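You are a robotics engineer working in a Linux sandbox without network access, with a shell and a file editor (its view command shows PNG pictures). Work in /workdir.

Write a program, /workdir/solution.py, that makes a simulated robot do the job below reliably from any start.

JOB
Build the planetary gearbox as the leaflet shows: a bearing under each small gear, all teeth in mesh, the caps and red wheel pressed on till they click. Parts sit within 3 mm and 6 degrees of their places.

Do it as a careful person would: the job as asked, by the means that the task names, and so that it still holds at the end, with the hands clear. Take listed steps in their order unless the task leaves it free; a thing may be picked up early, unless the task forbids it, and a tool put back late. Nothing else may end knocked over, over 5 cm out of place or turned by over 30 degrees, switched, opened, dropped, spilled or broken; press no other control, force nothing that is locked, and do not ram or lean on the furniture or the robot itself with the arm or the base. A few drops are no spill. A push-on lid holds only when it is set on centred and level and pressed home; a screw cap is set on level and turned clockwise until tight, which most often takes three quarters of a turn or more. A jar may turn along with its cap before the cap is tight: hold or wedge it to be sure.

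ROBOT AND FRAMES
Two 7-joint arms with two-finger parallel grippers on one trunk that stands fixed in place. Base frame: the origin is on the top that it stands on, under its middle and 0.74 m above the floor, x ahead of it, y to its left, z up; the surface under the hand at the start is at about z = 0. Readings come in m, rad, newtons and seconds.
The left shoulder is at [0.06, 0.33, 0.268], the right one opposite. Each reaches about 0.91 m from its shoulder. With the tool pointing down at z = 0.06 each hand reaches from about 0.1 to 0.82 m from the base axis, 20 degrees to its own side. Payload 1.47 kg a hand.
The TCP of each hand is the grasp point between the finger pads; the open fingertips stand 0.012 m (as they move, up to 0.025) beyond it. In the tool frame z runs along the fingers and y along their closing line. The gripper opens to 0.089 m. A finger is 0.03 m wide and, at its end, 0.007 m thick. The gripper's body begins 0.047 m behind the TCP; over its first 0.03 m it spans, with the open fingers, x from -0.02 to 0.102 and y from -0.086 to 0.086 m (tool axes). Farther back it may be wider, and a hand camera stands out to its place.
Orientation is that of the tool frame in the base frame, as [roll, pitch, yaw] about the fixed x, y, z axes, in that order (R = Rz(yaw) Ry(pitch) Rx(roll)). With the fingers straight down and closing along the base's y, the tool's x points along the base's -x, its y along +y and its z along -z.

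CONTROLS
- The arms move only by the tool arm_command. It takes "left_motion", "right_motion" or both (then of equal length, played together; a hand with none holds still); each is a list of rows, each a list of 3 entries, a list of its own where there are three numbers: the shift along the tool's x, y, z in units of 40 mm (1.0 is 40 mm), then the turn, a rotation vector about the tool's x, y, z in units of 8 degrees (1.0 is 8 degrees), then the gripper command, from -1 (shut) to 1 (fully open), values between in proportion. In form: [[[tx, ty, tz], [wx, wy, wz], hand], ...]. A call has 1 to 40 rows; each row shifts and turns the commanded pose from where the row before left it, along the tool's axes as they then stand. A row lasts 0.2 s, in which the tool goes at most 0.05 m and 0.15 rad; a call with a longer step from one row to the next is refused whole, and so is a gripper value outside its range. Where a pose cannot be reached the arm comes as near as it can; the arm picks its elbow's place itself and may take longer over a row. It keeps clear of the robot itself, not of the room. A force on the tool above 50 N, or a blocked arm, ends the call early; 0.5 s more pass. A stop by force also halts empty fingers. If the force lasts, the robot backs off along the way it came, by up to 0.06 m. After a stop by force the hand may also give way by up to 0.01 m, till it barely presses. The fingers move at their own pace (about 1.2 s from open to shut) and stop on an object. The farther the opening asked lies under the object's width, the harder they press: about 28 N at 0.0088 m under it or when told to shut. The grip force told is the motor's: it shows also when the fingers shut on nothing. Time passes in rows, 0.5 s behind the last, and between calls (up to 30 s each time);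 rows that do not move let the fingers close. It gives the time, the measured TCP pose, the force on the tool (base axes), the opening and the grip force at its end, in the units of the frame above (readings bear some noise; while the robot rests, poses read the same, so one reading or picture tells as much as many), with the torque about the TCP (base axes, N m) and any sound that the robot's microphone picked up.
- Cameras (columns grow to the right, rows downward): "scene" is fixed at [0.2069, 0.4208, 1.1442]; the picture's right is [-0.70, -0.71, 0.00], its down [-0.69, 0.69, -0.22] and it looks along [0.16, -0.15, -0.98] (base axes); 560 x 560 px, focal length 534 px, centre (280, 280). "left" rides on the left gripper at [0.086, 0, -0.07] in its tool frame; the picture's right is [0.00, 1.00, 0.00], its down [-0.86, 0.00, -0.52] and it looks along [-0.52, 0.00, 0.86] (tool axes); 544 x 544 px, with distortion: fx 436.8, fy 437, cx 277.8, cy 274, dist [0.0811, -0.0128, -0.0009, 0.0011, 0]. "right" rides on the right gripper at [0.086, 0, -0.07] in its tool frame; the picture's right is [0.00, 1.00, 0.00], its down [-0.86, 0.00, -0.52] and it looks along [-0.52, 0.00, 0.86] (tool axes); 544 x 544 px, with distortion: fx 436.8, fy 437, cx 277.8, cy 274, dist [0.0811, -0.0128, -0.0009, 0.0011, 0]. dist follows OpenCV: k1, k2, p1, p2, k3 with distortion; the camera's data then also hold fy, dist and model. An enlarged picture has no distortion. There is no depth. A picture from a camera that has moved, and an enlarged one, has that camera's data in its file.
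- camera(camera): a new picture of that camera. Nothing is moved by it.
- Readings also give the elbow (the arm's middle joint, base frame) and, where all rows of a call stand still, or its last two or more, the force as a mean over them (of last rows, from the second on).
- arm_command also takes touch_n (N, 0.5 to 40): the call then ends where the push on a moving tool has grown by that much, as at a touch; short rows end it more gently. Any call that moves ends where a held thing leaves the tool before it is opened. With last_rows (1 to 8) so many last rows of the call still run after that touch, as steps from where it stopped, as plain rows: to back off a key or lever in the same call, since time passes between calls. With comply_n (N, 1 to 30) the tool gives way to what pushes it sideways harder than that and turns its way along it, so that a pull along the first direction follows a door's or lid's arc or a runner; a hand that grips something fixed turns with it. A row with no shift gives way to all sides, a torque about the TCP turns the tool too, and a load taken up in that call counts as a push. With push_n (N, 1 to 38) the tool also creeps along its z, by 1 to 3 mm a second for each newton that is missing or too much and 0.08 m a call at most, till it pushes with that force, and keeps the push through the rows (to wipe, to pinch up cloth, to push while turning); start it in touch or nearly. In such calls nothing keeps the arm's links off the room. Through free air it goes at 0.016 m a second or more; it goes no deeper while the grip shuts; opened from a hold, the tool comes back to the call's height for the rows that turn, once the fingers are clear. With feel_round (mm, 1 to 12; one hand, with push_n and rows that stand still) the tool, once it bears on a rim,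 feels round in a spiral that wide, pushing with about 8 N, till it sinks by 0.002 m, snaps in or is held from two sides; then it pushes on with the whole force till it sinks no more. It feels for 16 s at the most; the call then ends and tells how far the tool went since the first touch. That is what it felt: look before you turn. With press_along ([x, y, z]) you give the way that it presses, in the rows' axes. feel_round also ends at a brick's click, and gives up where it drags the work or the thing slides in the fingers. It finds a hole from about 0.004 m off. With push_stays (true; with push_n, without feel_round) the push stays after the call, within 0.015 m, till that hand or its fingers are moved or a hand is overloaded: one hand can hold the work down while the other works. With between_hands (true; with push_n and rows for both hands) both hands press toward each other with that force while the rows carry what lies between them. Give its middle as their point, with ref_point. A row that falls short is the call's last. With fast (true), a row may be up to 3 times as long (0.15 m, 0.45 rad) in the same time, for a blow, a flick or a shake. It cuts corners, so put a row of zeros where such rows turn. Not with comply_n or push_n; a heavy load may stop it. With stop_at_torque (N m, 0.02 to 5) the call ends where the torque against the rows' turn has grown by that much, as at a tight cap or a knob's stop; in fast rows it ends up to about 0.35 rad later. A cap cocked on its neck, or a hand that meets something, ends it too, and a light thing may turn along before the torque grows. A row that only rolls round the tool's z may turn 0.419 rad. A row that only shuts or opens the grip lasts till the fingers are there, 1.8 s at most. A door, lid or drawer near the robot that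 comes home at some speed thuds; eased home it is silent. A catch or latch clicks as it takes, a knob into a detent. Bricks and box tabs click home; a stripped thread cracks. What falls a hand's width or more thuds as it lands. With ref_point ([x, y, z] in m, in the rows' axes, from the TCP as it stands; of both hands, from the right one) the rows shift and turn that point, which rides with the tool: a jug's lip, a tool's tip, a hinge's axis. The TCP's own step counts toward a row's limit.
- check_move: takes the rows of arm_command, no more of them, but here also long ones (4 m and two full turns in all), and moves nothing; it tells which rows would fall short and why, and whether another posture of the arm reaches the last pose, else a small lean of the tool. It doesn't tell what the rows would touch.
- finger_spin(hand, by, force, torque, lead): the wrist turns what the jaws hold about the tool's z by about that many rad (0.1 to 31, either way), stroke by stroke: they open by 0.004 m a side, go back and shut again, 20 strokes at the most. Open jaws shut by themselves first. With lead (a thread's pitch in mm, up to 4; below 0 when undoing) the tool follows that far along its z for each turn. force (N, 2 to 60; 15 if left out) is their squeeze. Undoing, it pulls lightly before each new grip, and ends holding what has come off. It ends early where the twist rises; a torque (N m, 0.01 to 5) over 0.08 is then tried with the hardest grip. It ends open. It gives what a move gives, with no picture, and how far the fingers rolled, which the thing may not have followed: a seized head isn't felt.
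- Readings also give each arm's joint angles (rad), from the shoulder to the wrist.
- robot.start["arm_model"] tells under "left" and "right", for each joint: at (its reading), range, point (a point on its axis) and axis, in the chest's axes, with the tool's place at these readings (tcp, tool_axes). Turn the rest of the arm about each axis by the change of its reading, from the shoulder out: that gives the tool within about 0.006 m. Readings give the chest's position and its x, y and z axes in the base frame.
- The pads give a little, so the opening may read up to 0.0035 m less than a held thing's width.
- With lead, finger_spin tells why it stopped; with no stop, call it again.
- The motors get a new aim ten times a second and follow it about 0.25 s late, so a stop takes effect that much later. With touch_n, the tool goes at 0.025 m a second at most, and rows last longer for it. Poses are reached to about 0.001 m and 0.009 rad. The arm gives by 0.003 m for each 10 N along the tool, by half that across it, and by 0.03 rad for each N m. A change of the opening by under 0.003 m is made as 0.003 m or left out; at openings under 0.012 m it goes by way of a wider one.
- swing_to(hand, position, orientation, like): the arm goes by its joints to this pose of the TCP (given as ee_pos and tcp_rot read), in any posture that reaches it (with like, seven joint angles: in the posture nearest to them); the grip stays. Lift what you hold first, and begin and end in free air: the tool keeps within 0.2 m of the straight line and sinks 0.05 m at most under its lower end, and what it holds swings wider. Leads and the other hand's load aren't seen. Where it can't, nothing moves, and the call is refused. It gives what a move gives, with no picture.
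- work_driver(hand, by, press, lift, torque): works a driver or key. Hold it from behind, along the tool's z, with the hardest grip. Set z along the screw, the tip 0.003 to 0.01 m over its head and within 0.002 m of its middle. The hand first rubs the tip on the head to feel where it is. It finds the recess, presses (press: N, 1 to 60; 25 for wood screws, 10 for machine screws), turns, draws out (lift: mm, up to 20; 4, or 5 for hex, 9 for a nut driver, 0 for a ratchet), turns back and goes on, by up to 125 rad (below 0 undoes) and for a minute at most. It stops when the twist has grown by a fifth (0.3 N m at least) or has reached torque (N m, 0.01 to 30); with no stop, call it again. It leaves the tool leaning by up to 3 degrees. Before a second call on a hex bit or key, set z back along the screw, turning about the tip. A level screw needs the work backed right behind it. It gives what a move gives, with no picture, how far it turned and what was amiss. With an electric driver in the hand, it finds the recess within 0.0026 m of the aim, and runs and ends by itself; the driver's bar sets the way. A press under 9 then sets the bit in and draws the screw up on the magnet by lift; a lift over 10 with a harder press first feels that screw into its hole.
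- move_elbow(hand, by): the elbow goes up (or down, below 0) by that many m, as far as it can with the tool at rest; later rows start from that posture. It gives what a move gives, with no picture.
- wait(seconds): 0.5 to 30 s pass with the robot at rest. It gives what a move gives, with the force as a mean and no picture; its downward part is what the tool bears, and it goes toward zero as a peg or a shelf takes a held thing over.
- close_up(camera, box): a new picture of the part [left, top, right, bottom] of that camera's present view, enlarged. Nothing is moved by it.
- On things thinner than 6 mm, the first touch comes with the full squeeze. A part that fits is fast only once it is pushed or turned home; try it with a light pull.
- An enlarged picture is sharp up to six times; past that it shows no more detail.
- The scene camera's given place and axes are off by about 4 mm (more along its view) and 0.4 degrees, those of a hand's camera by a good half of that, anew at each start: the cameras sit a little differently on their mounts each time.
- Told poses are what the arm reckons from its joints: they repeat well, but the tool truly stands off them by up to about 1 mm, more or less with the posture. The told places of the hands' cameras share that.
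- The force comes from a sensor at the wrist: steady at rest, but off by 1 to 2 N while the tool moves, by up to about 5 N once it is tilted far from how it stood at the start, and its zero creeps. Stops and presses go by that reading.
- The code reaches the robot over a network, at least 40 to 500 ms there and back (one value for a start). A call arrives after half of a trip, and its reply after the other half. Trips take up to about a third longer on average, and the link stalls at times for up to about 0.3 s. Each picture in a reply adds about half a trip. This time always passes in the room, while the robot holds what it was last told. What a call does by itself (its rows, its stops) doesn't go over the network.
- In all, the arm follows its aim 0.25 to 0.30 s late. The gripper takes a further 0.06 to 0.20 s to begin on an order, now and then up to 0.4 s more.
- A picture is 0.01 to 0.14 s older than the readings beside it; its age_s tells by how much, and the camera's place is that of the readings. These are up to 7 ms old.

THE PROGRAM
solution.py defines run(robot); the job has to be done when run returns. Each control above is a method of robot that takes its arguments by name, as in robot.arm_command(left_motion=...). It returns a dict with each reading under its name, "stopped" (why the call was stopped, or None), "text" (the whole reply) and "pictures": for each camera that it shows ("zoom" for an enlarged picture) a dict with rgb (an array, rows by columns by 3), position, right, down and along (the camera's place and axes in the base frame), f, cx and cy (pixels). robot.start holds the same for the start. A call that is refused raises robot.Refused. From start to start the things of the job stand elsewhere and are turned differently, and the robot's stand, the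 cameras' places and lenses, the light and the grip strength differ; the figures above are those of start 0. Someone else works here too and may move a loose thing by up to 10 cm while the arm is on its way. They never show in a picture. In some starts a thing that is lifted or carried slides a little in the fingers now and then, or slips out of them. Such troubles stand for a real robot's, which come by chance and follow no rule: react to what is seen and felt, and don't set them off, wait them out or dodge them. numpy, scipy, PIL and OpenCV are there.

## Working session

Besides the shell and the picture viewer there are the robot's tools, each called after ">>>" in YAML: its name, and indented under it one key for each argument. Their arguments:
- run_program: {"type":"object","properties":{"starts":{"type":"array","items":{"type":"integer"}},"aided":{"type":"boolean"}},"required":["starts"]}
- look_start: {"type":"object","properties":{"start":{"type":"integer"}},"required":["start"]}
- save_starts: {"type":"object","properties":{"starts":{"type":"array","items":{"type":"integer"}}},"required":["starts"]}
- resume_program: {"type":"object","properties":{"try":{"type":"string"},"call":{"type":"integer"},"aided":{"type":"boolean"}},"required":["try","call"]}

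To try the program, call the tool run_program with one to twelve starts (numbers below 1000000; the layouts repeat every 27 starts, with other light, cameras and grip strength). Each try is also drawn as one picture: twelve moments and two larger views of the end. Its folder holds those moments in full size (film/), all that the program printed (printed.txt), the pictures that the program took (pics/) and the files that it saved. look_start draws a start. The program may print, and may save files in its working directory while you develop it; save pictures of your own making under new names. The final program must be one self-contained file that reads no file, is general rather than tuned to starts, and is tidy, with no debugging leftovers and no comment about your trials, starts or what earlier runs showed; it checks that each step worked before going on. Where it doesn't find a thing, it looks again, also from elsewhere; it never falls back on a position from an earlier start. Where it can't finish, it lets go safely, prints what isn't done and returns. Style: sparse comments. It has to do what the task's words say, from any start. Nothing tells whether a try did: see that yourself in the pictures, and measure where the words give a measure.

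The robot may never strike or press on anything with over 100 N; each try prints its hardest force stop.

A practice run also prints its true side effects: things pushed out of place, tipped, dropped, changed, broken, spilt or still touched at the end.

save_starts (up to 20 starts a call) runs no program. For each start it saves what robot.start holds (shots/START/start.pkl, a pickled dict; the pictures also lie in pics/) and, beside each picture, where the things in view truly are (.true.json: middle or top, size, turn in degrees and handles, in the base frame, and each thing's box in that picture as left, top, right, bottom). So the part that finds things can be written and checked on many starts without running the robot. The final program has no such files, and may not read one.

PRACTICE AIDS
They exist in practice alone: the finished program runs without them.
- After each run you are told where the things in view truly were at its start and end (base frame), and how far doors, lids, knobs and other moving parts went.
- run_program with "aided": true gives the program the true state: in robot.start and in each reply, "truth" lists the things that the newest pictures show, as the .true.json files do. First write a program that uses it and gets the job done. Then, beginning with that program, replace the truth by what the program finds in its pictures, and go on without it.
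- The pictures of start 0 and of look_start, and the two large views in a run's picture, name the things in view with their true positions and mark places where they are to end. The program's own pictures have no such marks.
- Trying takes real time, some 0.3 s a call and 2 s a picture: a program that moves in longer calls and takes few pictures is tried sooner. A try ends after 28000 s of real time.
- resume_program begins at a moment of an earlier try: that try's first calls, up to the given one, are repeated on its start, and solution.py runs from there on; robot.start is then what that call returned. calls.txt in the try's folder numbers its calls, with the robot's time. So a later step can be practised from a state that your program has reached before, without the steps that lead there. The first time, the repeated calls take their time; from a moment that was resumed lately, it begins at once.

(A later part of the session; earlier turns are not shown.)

>>> run_program:
  starts: [54,55,56,57,58,59,60,62,65,66,67,69]
  aided: true

```text
start 54: the program ran to its end; ended at 494 s after 259 calls; force stops 0; side effects: none; picture: runs/012_start54/film.png
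truly, at the start (base frame, m): gearbox base middle [0.341, 0.208, 0.03], turned 139.0 degrees; ball bearing middle [0.598, 0.351, 0.016], turned -103.0 degrees; ball bearing middle [0.589, 0.312, 0.016], turned -103.0 degrees; ball bearing middle [0.58, 0.273, 0.016], turned -103.0 degrees; ball bearing middle [0.572, 0.234, 0.016], turned -103.0 degrees; sun gear middle [0.556, 0.444, 0.025], turned -54.0 degrees; planet gear middle [0.812, 0.462, 0.013], turned -166.0 degrees; planet gear middle [0.734, 0.298, 0.013], turned -172.0 degrees; planet gear middle [0.584, 0.506, 0.013], turned -40.0 degrees; ring gear middle [0.375, 0.464, 0.008], turned 51.0 degrees; spacer middle [0.16, 0.136, 0.015], turned 133.0 degrees; spacer middle [0.327, -0.065, 0.015], turned 97.0 degrees; spacer middle [0.225, -0.088, 0.015], turned 154.0 degrees; cover frame middle [0.243, 0.062, 0.014], turned -131.0 degrees; locking cap middle [0.199, 0.291, 0.008], turned -155.0 degrees; locking cap middle [0.091, 0.057, 0.008], turned 145.0 degrees
truly, at the end (base frame, m): gearbox base middle [0.341, 0.207, 0.03], turned 139.0 degrees; sun gear middle [0.342, 0.207, 0.039], turned -73.0 degrees; planet gear middle [0.33, 0.241, 0.027], turned 125.0 degrees; planet gear middle [0.318, 0.18, 0.027], turned -146.0 degrees; planet gear middle [0.377, 0.2, 0.027], turned -86.0 degrees; ring gear middle [0.342, 0.207, 0.02], turned -31.0 degrees; spacer middle [0.347, 0.123, 0.027], turned 153.0 degrees; spacer middle [0.426, 0.213, 0.027], turned -50.0 degrees; spacer middle [0.257, 0.202, 0.027], turned 98.0 degrees; cover frame middle [0.243, 0.062, 0.014], turned -131.0 degrees; locking cap middle [0.199, 0.291, 0.008], turned -155.0 degrees; locking cap middle [0.436, 0.068, 0.008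], turned 118.0 degrees; drive wheel middle [0.174, -0.04, 0.009], turned -177.0 degrees; bearing holder middle [0.585, 0.292, 0.009], turned -103.0 degrees; cover rest middle [0.243, 0.062, 0.005], turned -131.0 degrees; leaflet middle [0.575, -0.017, 0.133], turned -137.0 degrees
250 TROUBLE the right arm cannot make way
251 TROUBLE the right arm cannot make way
252 TROUBLE the right arm cannot make way
253 TROUBLE the right arm cannot make way
254 TROUBLE the right arm cannot make way
255 TROUBLE the right arm cannot make way
256 TROUBLE the right arm cannot make way
257 TROUBLE the right arm cannot make way
258 TROUBLE the right arm cannot make way
259 TROUBLE the right arm cannot make way
not done from spacer

start 55: the program ran to its end; ended at 772 s after 398 calls; force stops 0; side effects: none; picture: runs/012_start55/film.png
truly, at the start (base frame, m): gearbox base middle [0.258, 0.246, 0.03], turned -83.0 degrees; ball bearing middle [0.467, 0.418, 0.016], turned -101.0 degrees; ball bearing middle [0.459, 0.378, 0.016], turned -101.0 degrees; ball bearing middle [0.452, 0.339, 0.016], turned -101.0 degrees; ball bearing middle [0.444, 0.3, 0.016], turned -101.0 degrees; sun gear middle [0.359, 0.39, 0.025], turned 102.0 degrees; planet gear middle [0.396, 0.578, 0.013], turned 18.0 degrees; planet gear middle [0.157, 0.563, 0.013], turned -92.0 degrees; planet gear middle [0.105, 0.649, 0.013], turned -141.0 degrees; ring gear middle [0.2, 0.435, 0.008], turned -108.0 degrees; spacer middle [0.376, 0.193, 0.015], turned 125.0 degrees; spacer middle [0.398, 0.064, 0.015], turned 74.0 degrees; spacer middle [0.366, 0.115, 0.015], turned 13.0 degrees; cover frame middle [0.224, 0.052, 0.014], turned -79.0 degrees; locking cap middle [0.358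, -0.089, 0.008], turned -65.0 degrees; locking cap middle [0.457, 0.065, 0.008], turned 50.0 degrees
truly, at the end (base frame, m): gearbox base middle [0.258, 0.247, 0.03], turned -82.0 degrees; ball bearing middle [0.294, 0.251, 0.018], turned 114.0 degrees; ball bearing middle [0.459, 0.378, 0.016], turned -101.0 degrees; ball bearing middle [0.435, 0.21, 0.004], turned 169.0 degrees; ball bearing middle [0.258, 0.247, 0.018], turned 176.0 degrees; sun gear middle [0.359, 0.39, 0.025], turned 102.0 degrees; planet gear middle [0.396, 0.578, 0.013], turned 18.0 degrees; planet gear middle [0.157, 0.563, 0.013], turned -92.0 degrees; planet gear middle [0.105, 0.649, 0.013], turned -141.0 degrees; ring gear middle [0.2, 0.435, 0.008], turned -108.0 degrees; spacer middle [0.376, 0.193, 0.015], turned 125.0 degrees; spacer middle [0.398, 0.064, 0.015], turned 74.0 degrees; spacer middle [0.366, 0.115, 0.015], turned 13.0 degrees; cover frame middle [0.224, 0.052, 0.014], turned -79.0 degrees; locking cap middle [0.358, -0.089, 0.008], turned -65.0 degrees; locking cap middle [0.457, 0.065, 0.008], turned 50.0 degrees
93 TROUBLE what looked like a bearing is none
123 TROUBLE what looked like a bearing is none
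152 TROUBLE what looked like a bearing is none
189 TROUBLE what looked like a bearing is none
226 TROUBLE what looked like a bearing is none
256 TROUBLE what looked like a bearing is none
286 TROUBLE what looked like a bearing is none
323 TROUBLE what looked like a bearing is none
354 TROUBLE what looked like a bearing is none
398 TROUBLE what looked like a bearing is none
not done from bearing

start 56: the program ran to its end; ended at 421 s after 229 calls; force stops 0; side effects: gb planet1 is still touched; picture: runs/012_start56/film.png
truly, at the start (base frame, m): gearbox base middle [0.204, 0.034, 0.03], turned 6.0 degrees; ball bearing middle [0.41, 0.234, 0.016], turned -74.0 degrees; ball bearing middle [0.42, 0.196, 0.016], turned -74.0 degrees; ball bearing middle [0.431, 0.157, 0.016], turned -74.0 degrees; ball bearing middle [0.442, 0.119, 0.016], turned -74.0 degrees; sun gear middle [0.475, 0.293, 0.025], turned 94.0 degrees; planet gear middle [0.07, 0.228, 0.013], turned -144.0 degrees; planet gear middle [0.147, 0.265, 0.013], turned -53.0 degrees; planet gear middle [0.142, 0.177, 0.013], turned 162.0 degrees; ring gear middle [0.275, 0.229, 0.008], turned -88.0 degrees; spacer middle [0.099, -0.183, 0.015], turned -28.0 degrees; spacer middle [0.261, -0.346, 0.015], turned -168.0 degrees; spacer middle [0.425, -0.146, 0.015], turned -47.0 degrees; spacer middle [0.347, -0.334, 0.015], turned -76.0 degrees; cover frame middle [0.278, -0.15, 0.014], turned -93.0 degrees; locking cap middle [0.224, -0.305, 0.008], turned -179.0 degrees
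truly, at the end (base frame, m): gearbox base middle [0.205, 0.035, 0.03], turned 6.0 degrees; ball bearing middle [0.238, 0.02, 0.018], turned -114.0 degrees; sun gear middle [0.205, 0.035, 0.039], turned 35.0 degrees; planet gear middle [-0.043, 0.13, 0.098], turned 98.0 degrees; planet gear middle [0.176, 0.014, 0.027], turned -130.0 degrees; planet gear middle [0.201, 0.071, 0.027], turned -99.0 degrees; ring gear middle [0.275, 0.229, 0.008], turned -88.0 degrees; spacer middle [0.099, -0.183, 0.015], turned -28.0 degrees; spacer middle [0.261, -0.346, 0.015], turned -168.0 degrees; spacer middle [0.425, -0.146, 0.015], turned -47.0 degrees; spacer middle [0.347, -0.334, 0.015], turned -76.0 degrees; cover frame middle [0.278, -0.15, 0.014], turned -93.0 degrees; locking cap middle [0.224, -0.305, 0.008], turned -179.0 degrees; locking cap middle [0.418, -0.238, 0.008], turned 32.0 degrees; locking cap middle [0.258, -0.398, 0.008], turned 42.0 degrees; drive wheel middle [0.362, -0.025, 0.009], turned -175.0 degrees
229 TROUBLE no free way
229 TROUBLE no free way
229 TROUBLE no free way
229 TROUBLE no free way
229 TROUBLE no free way
229 TROUBLE no free way
229 TROUBLE no free way
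229 TROUBLE no free way
229 TROUBLE no free way
229 TROUBLE no free way
not done from planet

start 57: the program ran to its end; ended at 851 s after 476 calls; force stops 0; side effects: none; picture: runs/012_start57/film.png
truly, at the start (base frame, m): gearbox base middle [0.287, 0.134, 0.03], turned -84.0 degrees; ball bearing middle [0.348, 0.417, 0.016], turned -64.0 degrees; ball bearing middle [0.365, 0.381, 0.016], turned -64.0 degrees; ball bearing middle [0.383, 0.345, 0.016], turned -64.0 degrees; ball bearing middle [0.4, 0.309, 0.016], turned -64.0 degrees; sun gear middle [0.245, 0.423, 0.025], turned 23.0 degrees; planet gear middle [0.261, 0.335, 0.013], turned 49.0 degrees; planet gear middle [0.161, 0.243, 0.013], turned -80.0 degrees; planet gear middle [0.208, 0.593, 0.013], turned -44.0 degrees; spacer middle [0.41, 0.054, 0.015], turned -61.0 degrees; spacer middle [0.22, -0.289, 0.015], turned -114.0 degrees; spacer middle [0.318, -0.24, 0.015], turned -143.0 degrees; spacer middle [0.254, -0.236, 0.015], turned -53.0 degrees; cover frame middle [0.156, -0.112, 0.01], turned 174.0 degrees; locking cap middle [0.459, -0.088, 0.008], turned 64.0 degrees; locking cap middle [0.117, 0.076, 0.008], turned 165.0 degrees
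truly, at the end (base frame, m): gearbox base middle [0.288, 0.133, 0.03], turned -84.0 degrees; sun gear middle [0.288, 0.133, 0.039], turned 7.0 degrees; planet gear middle [0.267, 0.163, 0.027], turned 109.0 degrees; planet gear middle [0.274, 0.101, 0.027], turned -101.0 degrees; planet gear middle [0.323, 0.137, 0.027], turned -99.0 degrees; ring gear middle [0.289, 0.133, 0.02], turned -114.0 degrees; spacer middle [0.235, 0.068, 0.027], turned 131.0 degrees; spacer middle [0.341, 0.2, 0.027], turned -31.0 degrees; cover frame middle [0.288, 0.133, 0.045], turned -84.0 degrees; locking cap middle [0.222, 0.187, 0.058], turned 69.0 degrees; locking cap middle [0.235, 0.067, 0.058], turned 142.0 degrees; locking cap middle [0.341, 0.2, 0.058], turned -112.0 degrees; locking cap middle [0.354, 0.08, 0.058], turned 167.0 degrees; drive wheel middle [0.288, 0.133, 0.061], turned 152.0 degrees; cover rest middle [0.284, -0.049, 0.005], turned -97.0 degrees; bearing holder middle [0.374, 0.363, 0.009], turned -64.0 degrees
195 TROUBLE the right arm cannot go there: it found no way there; nothing moved
197 TROUBLE the right arm cannot go there: it found no way there; nothing moved
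200 TROUBLE the right arm cannot go there: it found no way there; nothing moved
202 TROUBLE the right arm cannot go there: it found no way there; nothing moved
231 TROUBLE the left arm cannot make way
233 TROUBLE the right arm cannot go there: it found no way there; nothing moved
done

start 58: the program ran to its end; ended at 798 s after 421 calls; force stops 0; side effects: none; picture: runs/012_start58/film.png
truly, at the start (base frame, m): gearbox base middle [0.43, 0.191, 0.03], turned -49.0 degrees; ball bearing middle [0.628, 0.328, 0.016], turned -146.0 degrees; ball bearing middle [0.595, 0.305, 0.016], turned -146.0 degrees; ball bearing middle [0.562, 0.283, 0.016], turned -146.0 degrees; ball bearing middle [0.529, 0.26, 0.016], turned -146.0 degrees; sun gear middle [0.697, 0.515, 0.025], turned 25.0 degrees; planet gear middle [0.276, 0.406, 0.013], turned -128.0 degrees; planet gear middle [0.588, 0.503, 0.013], turned -48.0 degrees; planet gear middle [0.65, 0.637, 0.013], turned -153.0 degrees; ring gear middle [0.46, 0.442, 0.008], turned 38.0 degrees; spacer middle [0.284, -0.01, 0.015], turned 97.0 degrees; spacer middle [0.116, 0.024, 0.015], turned 178.0 degrees; spacer middle [0.334, 0.031, 0.015], turned -101.0 degrees; spacer middle [0.258, -0.118, 0.015], turned 130.0 degrees; cover frame middle [0.22, 0.149, 0.014], turned -136.0 degrees; locking cap middle [0.327, 0.099, 0.008], turned -39.0 degrees
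truly, at the end (base frame, m): gearbox base middle [0.431, 0.19, 0.03], turned -49.0 degrees; sun gear middle [0.432, 0.19, 0.039], turned 8.0 degrees; planet gear middle [0.458, 0.213, 0.027], turned -89.0 degrees; planet gear middle [0.398, 0.201, 0.027], turned -89.0 degrees; planet gear middle [0.439, 0.154, 0.027], turned 90.0 degrees; ring gear middle [0.432, 0.189, 0.02], turned -7.0 degrees; spacer middle [0.347, 0.196, 0.027], turned 32.0 degrees; spacer middle [0.426, 0.105, 0.027], turned -53.0 degrees; spacer middle [0.437, 0.274, 0.027], turned -74.0 degrees; spacer middle [0.516, 0.184, 0.027], turned -111.0 degrees; cover frame middle [0.432, 0.189, 0.045], turned -49.0 degrees; locking cap middle [0.425, 0.105, 0.058], turned 178.0 degrees; locking cap middle [0.516, 0.184, 0.058], turned 18.0 degrees; locking cap middle [0.347, 0.196, 0.058], turned -136.0 degrees; locking cap middle [0.437, 0.274, 0.058], turned 28.0 degrees; drive wheel middle [0.432, 0.19, 0.061], turned 104.0 degrees
385 TROUBLE no free way
done

start 59: the program ran to its end; ended at 502 s after 277 calls; force stops 0; side effects: gb spacer3 is still touched; picture: runs/012_start59/film.png
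truly, at the start (base frame, m): gearbox base middle [0.159, 0.106, 0.03], turned -98.0 degrees; ball bearing middle [0.38, 0.263, 0.016], turned -76.0 degrees; ball bearing middle [0.39, 0.224, 0.016], turned -76.0 degrees; ball bearing middle [0.4, 0.186, 0.016], turned -76.0 degrees; ball bearing middle [0.41, 0.147, 0.016], turned -76.0 degrees; planet gear middle [0.394, 0.524, 0.013], turned -148.0 degrees; planet gear middle [0.225, 0.427, 0.013], turned -8.0 degrees; planet gear middle [0.371, 0.361, 0.013], turned -56.0 degrees; ring gear middle [0.249, 0.286, 0.008], turned -168.0 degrees; spacer middle [0.36, -0.318, 0.015], turned 72.0 degrees; spacer middle [0.338, -0.237, 0.015], turned 102.0 degrees; spacer middle [0.373, -0.401, 0.015], turned 17.0 degrees; spacer middle [0.496, -0.262, 0.015], turned 61.0 degrees; cover frame middle [0.146, -0.129, 0.009], turned 77.0 degrees; locking cap middle [0.178, -0.303, 0.008], turned -74.0 degrees; locking cap middle [0.497, -0.191, 0.008], turned 97.0 degrees
truly, at the end (base frame, m): gearbox base middle [0.159, 0.106, 0.03], turned -98.0 degrees; sun gear middle [0.159, 0.107, 0.039], turned 53.0 degrees; planet gear middle [0.137, 0.079, 0.027], turned -143.0 degrees; planet gear middle [0.145, 0.14, 0.027], turned -52.0 degrees; planet gear middle [0.194, 0.102, 0.027], turned -83.0 degrees; ring gear middle [0.158, 0.106, 0.02], turned -167.0 degrees; spacer middle [0.226, 0.158, 0.027], turned 106.0 degrees; spacer middle [0.21, 0.039, 0.027], turned -147.0 degrees; spacer middle [0.373, -0.401, 0.015], turned 17.0 degrees; spacer middle [0.384, 0.016, 0.102], turned 28.0 degrees; cover frame middle [0.146, -0.129, 0.009], turned 77.0 degrees; locking cap middle [0.178, -0.303, 0.008], turned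 -74.0 degrees; locking cap middle [0.497, -0.191, 0.008], turned 97.0 degrees; locking cap middle [0.392, 0.008, 0.008], turned -173.0 degrees; locking cap middle [0.387, -0.073, 0.008], turned 95.0 degrees; drive wheel middle [0.296, 0.145, 0.009], turned 140.0 degrees
276 TROUBLE the right arm cannot go there: it found no way there; nothing moved
276 TROUBLE no room for the spacer
276 TROUBLE no room for the spacer
276 TROUBLE no room for the spacer
276 TROUBLE no room for the spacer
276 TROUBLE no room for the spacer
276 TROUBLE no room for the spacer
276 TROUBLE no room for the spacer
276 TROUBLE no room for the spacer
276 TROUBLE no room for the spacer
not done from spacer

start 60: the program crashed; ended at 133 s after 61 calls; force stops 0; side effects: none; picture: runs/012_start60/film.png
truly, at the start (base frame, m): gearbox base middle [0.272, 0.265, 0.03], turned -87.0 degrees; ball bearing middle [0.408, 0.549, 0.016], turned -90.0 degrees; ball bearing middle [0.407, 0.509, 0.016], turned -90.0 degrees; ball bearing middle [0.407, 0.469, 0.016], turned -90.0 degrees; ball bearing middle [0.407, 0.429, 0.016], turned -90.0 degrees; planet gear middle [0.13, 0.162, 0.013], turned -121.0 degrees; planet gear middle [0.289, 0.591, 0.013], turned 167.0 degrees; planet gear middle [0.108, 0.548, 0.013], turned 43.0 degrees; ring gear middle [0.28, 0.471, 0.008], turned -96.0 degrees; spacer middle [0.068, -0.123, 0.015], turned 65.0 degrees; spacer middle [0.021, 0.172, 0.015], turned 112.0 degrees; spacer middle [0.401, 0.21, 0.015], turned -125.0 degrees; spacer middle [0.533, 0.05, 0.015], turned -80.0 degrees; cover frame middle [0.246, 0.031, 0.011], turned 100.0 degrees; locking cap middle [0.401, 0.01, 0.008], turned -119.0 degrees; locking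 cap middle [0.396, 0.073, 0.008], turned -31.0 degrees
truly, at the end (base frame, m): gearbox base middle [0.272, 0.265, 0.03], turned -87.0 degrees; planet gear middle [0.13, 0.162, 0.013], turned -121.0 degrees; planet gear middle [0.289, 0.591, 0.013], turned 167.0 degrees; planet gear middle [0.108, 0.548, 0.013], turned 43.0 degrees; ring gear middle [0.28, 0.471, 0.008], turned -96.0 degrees; spacer middle [0.068, -0.123, 0.015], turned 65.0 degrees; spacer middle [0.021, 0.172, 0.015], turned 112.0 degrees; spacer middle [0.401, 0.21, 0.015], turned -125.0 degrees; spacer middle [0.533, 0.05, 0.015], turned -80.0 degrees; cover frame middle [0.246, 0.031, 0.011], turned 100.0 degrees; locking cap middle [0.401, 0.01, 0.008], turned -119.0 degrees; locking cap middle [0.396, 0.073, 0.008], turned -31.0 degrees; locking cap middle [0.3, -0.095, 0.008], turned 39.0 degrees; locking cap middle [0.366, -0.173, 0.008], turned 7.0 degrees; drive wheel middle [0.482, 0.058, 0.009], turned -19.0 degrees; cover rest middle [0.269, 0.054, 0.005], turned -85.0 degrees
Traceback (most recent call last):
  File "solution.py", line 1725, in run
    _run(_Spy(robot))
    ~~~~^^^^^^^^^^^^^
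  File "solution.py", line 1677, in run
    prepare(table)
    ~~~~~~~^^^^^^^
  File "solution.py", line 1669, in prepare
    calibrate(table, arm, table.base)
    ~~~~~~~~~^^^^^^^^^^^^^^^^^^^^^^^^
  File "solution.py", line 1254, in calibrate
    table.travel(arm, tools[i])
    ~~~~~~~~~~~~^^^^^^^^^^^^^^^
  File "solution.py", line 1050, in travel
    way, other = self.route(arm, goal), self.other(arm)
                 ~~~~~~~~~~^^^^^^^^^^^
  File "solution.py", line 1014, in route
    raise Trouble('no free way')
<run_path>.Trouble: no free way

start 62: the program crashed; ended at 61 s after 20 calls; force stops 0; side effects: none; picture: runs/012_start62/film.png
truly, at the start (base frame, m): gearbox base middle [0.565, 0.111, 0.03], turned 10.0 degrees; ball bearing middle [0.727, -0.144, 0.016], turned 176.0 degrees; ball bearing middle [0.687, -0.141, 0.016], turned 176.0 degrees; ball bearing middle [0.647, -0.138, 0.016], turned 176.0 degrees; ball bearing middle [0.607, -0.135, 0.016], turned 176.0 degrees; sun gear middle [0.746, -0.06, 0.025], turned 49.0 degrees; planet gear middle [0.76, 0.203, 0.013], turned 98.0 degrees; planet gear middle [0.647, 0.24, 0.013], turned 151.0 degrees; planet gear middle [0.873, -0.262, 0.013], turned -18.0 degrees; ring gear middle [0.771, 0.055, 0.008], turned 178.0 degrees; spacer middle [0.15, -0.16, 0.015], turned 116.0 degrees; spacer middle [0.43, 0.104, 0.015], turned -71.0 degrees; spacer middle [0.393, 0.165, 0.015], turned -39.0 degrees; spacer middle [0.33, -0.097, 0.015], turned -93.0 degrees; cover frame middle [0.323, 0.008, 0.014], turned 171.0 degrees; locking cap middle [0.359, -0.133, 0.008], turned -88.0 degrees
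truly, at the end (base frame, m): gearbox base middle [0.565, 0.111, 0.03], turned 10.0 degrees; ball bearing middle [0.727, -0.144, 0.016], turned 176.0 degrees; ball bearing middle [0.687, -0.141, 0.016], turned 176.0 degrees; ball bearing middle [0.647, -0.138, 0.016], turned 176.0 degrees; ball bearing middle [0.607, -0.135, 0.016], turned 176.0 degrees; sun gear middle [0.746, -0.06, 0.025], turned 49.0 degrees; planet gear middle [0.76, 0.203, 0.013], turned 98.0 degrees; planet gear middle [0.647, 0.24, 0.013], turned 151.0 degrees; planet gear middle [0.873, -0.262, 0.013], turned -18.0 degrees; ring gear middle [0.771, 0.055, 0.008], turned 178.0 degrees; spacer middle [0.15, -0.16, 0.015], turned 116.0 degrees; spacer middle [0.43, 0.104, 0.015], turned -71.0 degrees; spacer middle [0.393, 0.165, 0.015], turned -39.0 degrees; spacer middle [0.33, -0.097, 0.015], turned -93.0 degrees; cover frame middle [0.323, 0.008, 0.014], turned 171.0 degrees; locking cap middle [0.359, -0.133, 0.008], turned -88.0 degrees
Traceback (most recent call last):
  File "solution.py", line 1725, in run
    _run(_Spy(robot))
    ~~~~^^^^^^^^^^^^^
  File "solution.py", line 1677, in run
    prepare(table)
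    ~~~~~~~^^^^^^^
  File "solution.py", line 1666, in prepare
    table.travel(arm, tools[np.argmax(room + fine)])
    ~~~~~~~~~~~~^^^^^^^^^^^^^^^^^^^^^^^^^^^^^^^^^^^^
  File "solution.py", line 1050, in travel
    way, other = self.route(arm, goal), self.other(arm)
                 ~~~~~~~~~~^^^^^^^^^^^
  File "solution.py", line 1014, in route
    raise Trouble('no free way')
<run_path>.Trouble: no free way

start 65: the program ran to its end; ended at 790 s after 419 calls; force stops 0; side effects: none; picture: runs/012_start65/film.png
truly, at the start (base frame, m): gearbox base middle [0.327, 0.341, 0.03], turned 130.0 degrees; ball bearing middle [0.598, 0.328, 0.016], turned -131.0 degrees; ball bearing middle [0.572, 0.297, 0.016], turned -131.0 degrees; ball bearing middle [0.546, 0.267, 0.016], turned -131.0 degrees; ball bearing middle [0.52, 0.237, 0.016], turned -131.0 degrees; sun gear middle [0.374, 0.505, 0.025], turned 120.0 degrees; planet gear middle [0.531, 0.626, 0.013], turned 129.0 degrees; planet gear middle [0.402, 0.181, 0.013], turned 119.0 degrees; planet gear middle [0.644, 0.36, 0.013], turned 47.0 degrees; ring gear middle [0.495, 0.425, 0.008], turned -127.0 degrees; spacer middle [0.181, 0.0, 0.015], turned -8.0 degrees; spacer middle [0.259, -0.025, 0.015], turned 145.0 degrees; spacer middle [0.4, 0.081, 0.015], turned -78.0 degrees; cover frame middle [0.224, 0.177, 0.013], turned -129.0 degrees; locking cap middle [0.074, -0.101, 0.008], turned -168.0 degrees; locking cap middle [0.248, -0.076, 0.008], turned -94.0 degrees
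truly, at the end (base frame, m): gearbox base middle [0.326, 0.341, 0.03], turned 130.0 degrees; sun gear middle [0.326, 0.34, 0.039], turned 103.0 degrees; planet gear middle [0.32, 0.376, 0.027], turned 172.0 degrees; planet gear middle [0.299, 0.317, 0.027], turned 172.0 degrees; planet gear middle [0.36, 0.328, 0.027], turned 23.0 degrees; ring gear middle [0.327, 0.341, 0.02], turned 169.0 degrees; spacer middle [0.411, 0.333, 0.027], turned 31.0 degrees; spacer middle [0.319, 0.257, 0.027], turned 108.0 degrees; spacer middle [0.242, 0.349, 0.027], turned 150.0 degrees; spacer middle [0.335, 0.426, 0.027], turned -71.0 degrees; cover frame middle [0.327, 0.341, 0.045], turned -50.0 degrees; locking cap middle [0.411, 0.333, 0.058], turned -61.0 degrees; locking cap middle [0.035, 0.205, 0.008], turned 68.0 degrees; locking cap middle [0.242, 0.349, 0.058], turned -28.0 degrees; locking cap middle [0.318, 0.256, 0.058], turned -114.0 degrees; drive wheel middle [0.329, 0.053, 0.009], turned -46.0 degrees
194 TROUBLE the ring has slipped out
351 TROUBLE the cap does not go in
359 TROUBLE the cap does not go in
401 TROUBLE the right arm cannot go there: it found no way there; nothing moved
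403 TROUBLE the right arm cannot go there: it found no way there; nothing moved
406 TROUBLE the right arm cannot go there: it found no way there; nothing moved
409 TROUBLE the right arm cannot go there: it found no way there; nothing moved
410 TROUBLE no free way
411 TROUBLE no free way
412 TROUBLE no free way
413 TROUBLE no free way
414 TROUBLE no free way
415 TROUBLE no free way
not done from cap

start 66: the program ran to its end; ended at 424 s after 231 calls; force stops 0; side effects: none; picture: runs/012_start66/film.png
truly, at the start (base frame, m): gearbox base middle [0.322, 0.178, 0.03], turned -135.0 degrees; ball bearing middle [0.536, 0.198, 0.016], turned -143.0 degrees; ball bearing middle [0.504, 0.175, 0.016], turned -143.0 degrees; ball bearing middle [0.472, 0.151, 0.016], turned -143.0 degrees; ball bearing middle [0.44, 0.127, 0.016], turned -143.0 degrees; sun gear middle [0.577, 0.416, 0.025], turned 88.0 degrees; planet gear middle [0.486, 0.522, 0.013], turned 162.0 degrees; planet gear middle [0.24, 0.301, 0.013], turned -1.0 degrees; planet gear middle [0.557, 0.286, 0.013], turned -45.0 degrees; ring gear middle [0.413, 0.373, 0.008], turned -163.0 degrees; spacer middle [0.12, 0.211, 0.015], turned 27.0 degrees; spacer middle [0.359, 0.016, 0.015], turned -13.0 degrees; spacer middle [0.117, -0.062, 0.015], turned -71.0 degrees; spacer middle [-0.059, 0.094, 0.015], turned 31.0 degrees; cover frame middle [0.145, 0.093, 0.013], turned 49.0 degrees; locking cap middle [0.191, -0.153, 0.008], turned -53.0 degrees
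truly, at the end (base frame, m): gearbox base middle [0.323, 0.178, 0.03], turned -135.0 degrees; ball bearing middle [0.289, 0.169, 0.018], turned -145.0 degrees; ball bearing middle [0.349, 0.152, 0.018], turned -94.0 degrees; sun gear middle [0.323, 0.177, 0.039], turned 79.0 degrees; planet gear middle [0.289, 0.168, 0.027], turned 115.0 degrees; planet gear middle [0.333, 0.212, 0.027], turned -4.0 degrees; planet gear middle [0.349, 0.152, 0.027], turned -65.0 degrees; ring gear middle [0.324, 0.178, 0.02], turned -127.0 degrees; spacer middle [0.12, 0.211, 0.015], turned 27.0 degrees; spacer middle [0.323, 0.093, 0.027], turned -68.0 degrees; spacer middle [0.117, -0.062, 0.015], turned -71.0 degrees; spacer middle [-0.059, 0.094, 0.015], turned 31.0 degrees; cover frame middle [0.145, 0.093, 0.013], turned 49.0 degrees; locking cap middle [0.191, -0.153, 0.008], turned -53.0 degrees; locking cap middle [0.081, -0.089, 0.008], turned -22.0 degrees; locking cap middle [0.27, 0.008, 0.008], turned 60.0 degrees
110 TROUBLE the sun is not between the fingers
114 TROUBLE the sun is no longer there
222 TROUBLE no free way
223 TROUBLE no free way
224 TROUBLE no free way
225 TROUBLE no free way
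226 TROUBLE no free way
227 TROUBLE no free way
228 TROUBLE no free way
229 TROUBLE no free way
230 TROUBLE no free way
231 TROUBLE no free way
not done from spacer

start 67: the program ran to its end; ended at 818 s after 437 calls; force stops 0; side effects: none; picture: runs/012_start67/film.png
truly, at the start (base frame, m): gearbox base middle [0.325, -0.104, 0.03], turned -149.0 degrees; ball bearing middle [0.217, 0.13, 0.016], turned -51.0 degrees; ball bearing middle [0.242, 0.099, 0.016], turned -51.0 degrees; ball bearing middle [0.267, 0.068, 0.016], turned -51.0 degrees; ball bearing middle [0.292, 0.037, 0.016], turned -51.0 degrees; sun gear middle [0.068, -0.073, 0.025], turned -31.0 degrees; planet gear middle [0.048, 0.155, 0.013], turned 84.0 degrees; planet gear middle [0.174, 0.193, 0.013], turned 2.0 degrees; planet gear middle [0.179, -0.171, 0.013], turned 148.0 degrees; ring gear middle [0.169, -0.006, 0.008], turned -41.0 degrees; spacer middle [0.387, -0.417, 0.015], turned 64.0 degrees; spacer middle [0.429, -0.029, 0.015], turned 90.0 degrees; spacer middle [0.663, -0.344, 0.015], turned -161.0 degrees; spacer middle [0.351, -0.441, 0.015], turned 155.0 degrees; cover frame middle [0.472, -0.259, 0.014], turned -63.0 degrees; locking cap middle [0.291, -0.441, 0.008], turned -158.0 degrees
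truly, at the end (base frame, m): gearbox base middle [0.325, -0.105, 0.03], turned -149.0 degrees; ball bearing middle [0.29, -0.106, 0.018], turned -35.0 degrees; ball bearing middle [0.343, -0.074, 0.018], turned -96.0 degrees; sun gear middle [0.326, -0.105, 0.039], turned 150.0 degrees; planet gear middle [0.29, -0.106, 0.027], turned 48.0 degrees; planet gear middle [0.343, -0.074, 0.027], turned -14.0 degrees; planet gear middle [0.344, -0.136, 0.027], turned 167.0 degrees; ring gear middle [0.326, -0.106, 0.02], turned -139.0 degrees; spacer middle [0.408, -0.126, 0.027], turned 64.0 degrees; spacer middle [0.305, -0.188, 0.027], turned 104.0 degrees; spacer middle [0.243, -0.085, 0.027], turned -174.0 degrees; spacer middle [0.346, -0.023, 0.027], turned -114.0 degrees; cover frame middle [0.326, -0.105, 0.045], turned 31.0 degrees; locking cap middle [0.408, -0.126, 0.058], turned -124.0 degrees; locking cap middle [0.243, -0.085, 0.058], turned -55.0 degrees; locking cap middle [0.346, -0.023, 0.058], turned -60.0 degrees
128 TROUBLE the left arm cannot go there: it found no way there; nothing moved
129 TROUBLE the right arm cannot make way
208 TROUBLE what looked like a ring is none
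329 TROUBLE the cap does not go in
done

start 69: the program ran to its end; ended at 799 s after 419 calls; force stops 0; side effects: none; picture: runs/012_start69/film.png
truly, at the start (base frame, m): gearbox base middle [0.357, -0.23, 0.03], turned 37.0 degrees; ball bearing middle [0.304, 0.088, 0.016], turned -29.0 degrees; ball bearing middle [0.339, 0.069, 0.016], turned -29.0 degrees; ball bearing middle [0.374, 0.05, 0.016], turned -29.0 degrees; ball bearing middle [0.409, 0.03, 0.016], turned -29.0 degrees; sun gear middle [0.105, -0.012, 0.025], turned 39.0 degrees; planet gear middle [0.197, 0.132, 0.013], turned -106.0 degrees; planet gear middle [0.284, -0.034, 0.013], turned 60.0 degrees; planet gear middle [0.166, 0.063, 0.013], turned 38.0 degrees; ring gear middle [0.207, -0.125, 0.008], turned -44.0 degrees; spacer middle [0.512, -0.545, 0.015], turned -136.0 degrees; spacer middle [0.645, -0.48, 0.015], turned 85.0 degrees; spacer middle [0.762, -0.255, 0.015], turned 73.0 degrees; spacer middle [0.51, -0.178, 0.015], turned 123.0 degrees; cover frame middle [0.528, -0.322, 0.011], turned -49.0 degrees; locking cap middle [0.597, -0.405, 0.008], turned -47.0 degrees
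truly, at the end (base frame, m): gearbox base middle [0.357, -0.23, 0.03], turned 37.0 degrees; ball bearing middle [0.393, -0.226, 0.018], turned -8.0 degrees; ball bearing middle [0.336, -0.201, 0.018], turned -52.0 degrees; sun gear middle [0.358, -0.23, 0.039], turned 127.0 degrees; planet gear middle [0.343, -0.263, 0.027], turned 172.0 degrees; planet gear middle [0.336, -0.201, 0.027], turned 53.0 degrees; planet gear middle [0.393, -0.226, 0.027], turned 51.0 degrees; ring gear middle [0.357, -0.23, 0.02], turned -3.0 degrees; spacer middle [0.274, -0.218, 0.027], turned -116.0 degrees; spacer middle [0.346, -0.314, 0.027], turned -178.0 degrees; spacer middle [0.441, -0.242, 0.027], turned 63.0 degrees; spacer middle [0.37, -0.146, 0.027], turned 69.0 degrees; cover frame middle [0.358, -0.23, 0.045], turned -143.0 degrees; locking cap middle [0.273, -0.218, 0.058], turned -25.0 degrees; locking cap middle [0.369, -0.146, 0.058], turned 120.0 degrees; locking cap middle [0.441, -0.242, 0.058], turned -177.0 degrees
done
```

```bash
cd /workdir; ls; ls dev; wc -l dev/p*.py
```

```text
__pycache__
dev
pics
runs
shots
solution.py
start0
tmp
build.sh
cam.py
colours.py
dims.py
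dims2.py
e_log.py
e_survey.py
insp.py
leaf.pkl
mont.py
p1_geometry.py
p2_parts.py
p3_arms.py
p4_views.py
p5_finding.py
p6_control.py
p7_table.py
p8_skills.py
p9_job.py
replay.py
x0.py
x1.py
  102 dev/p1_geometry.py
  164 dev/p2_parts.py
  179 dev/p3_arms.py
  192 dev/p4_views.py
  164 dev/p5_finding.py
  125 dev/p6_control.py
  229 dev/p7_table.py
  336 dev/p8_skills.py
  191 dev/p9_job.py
 1682 total
```

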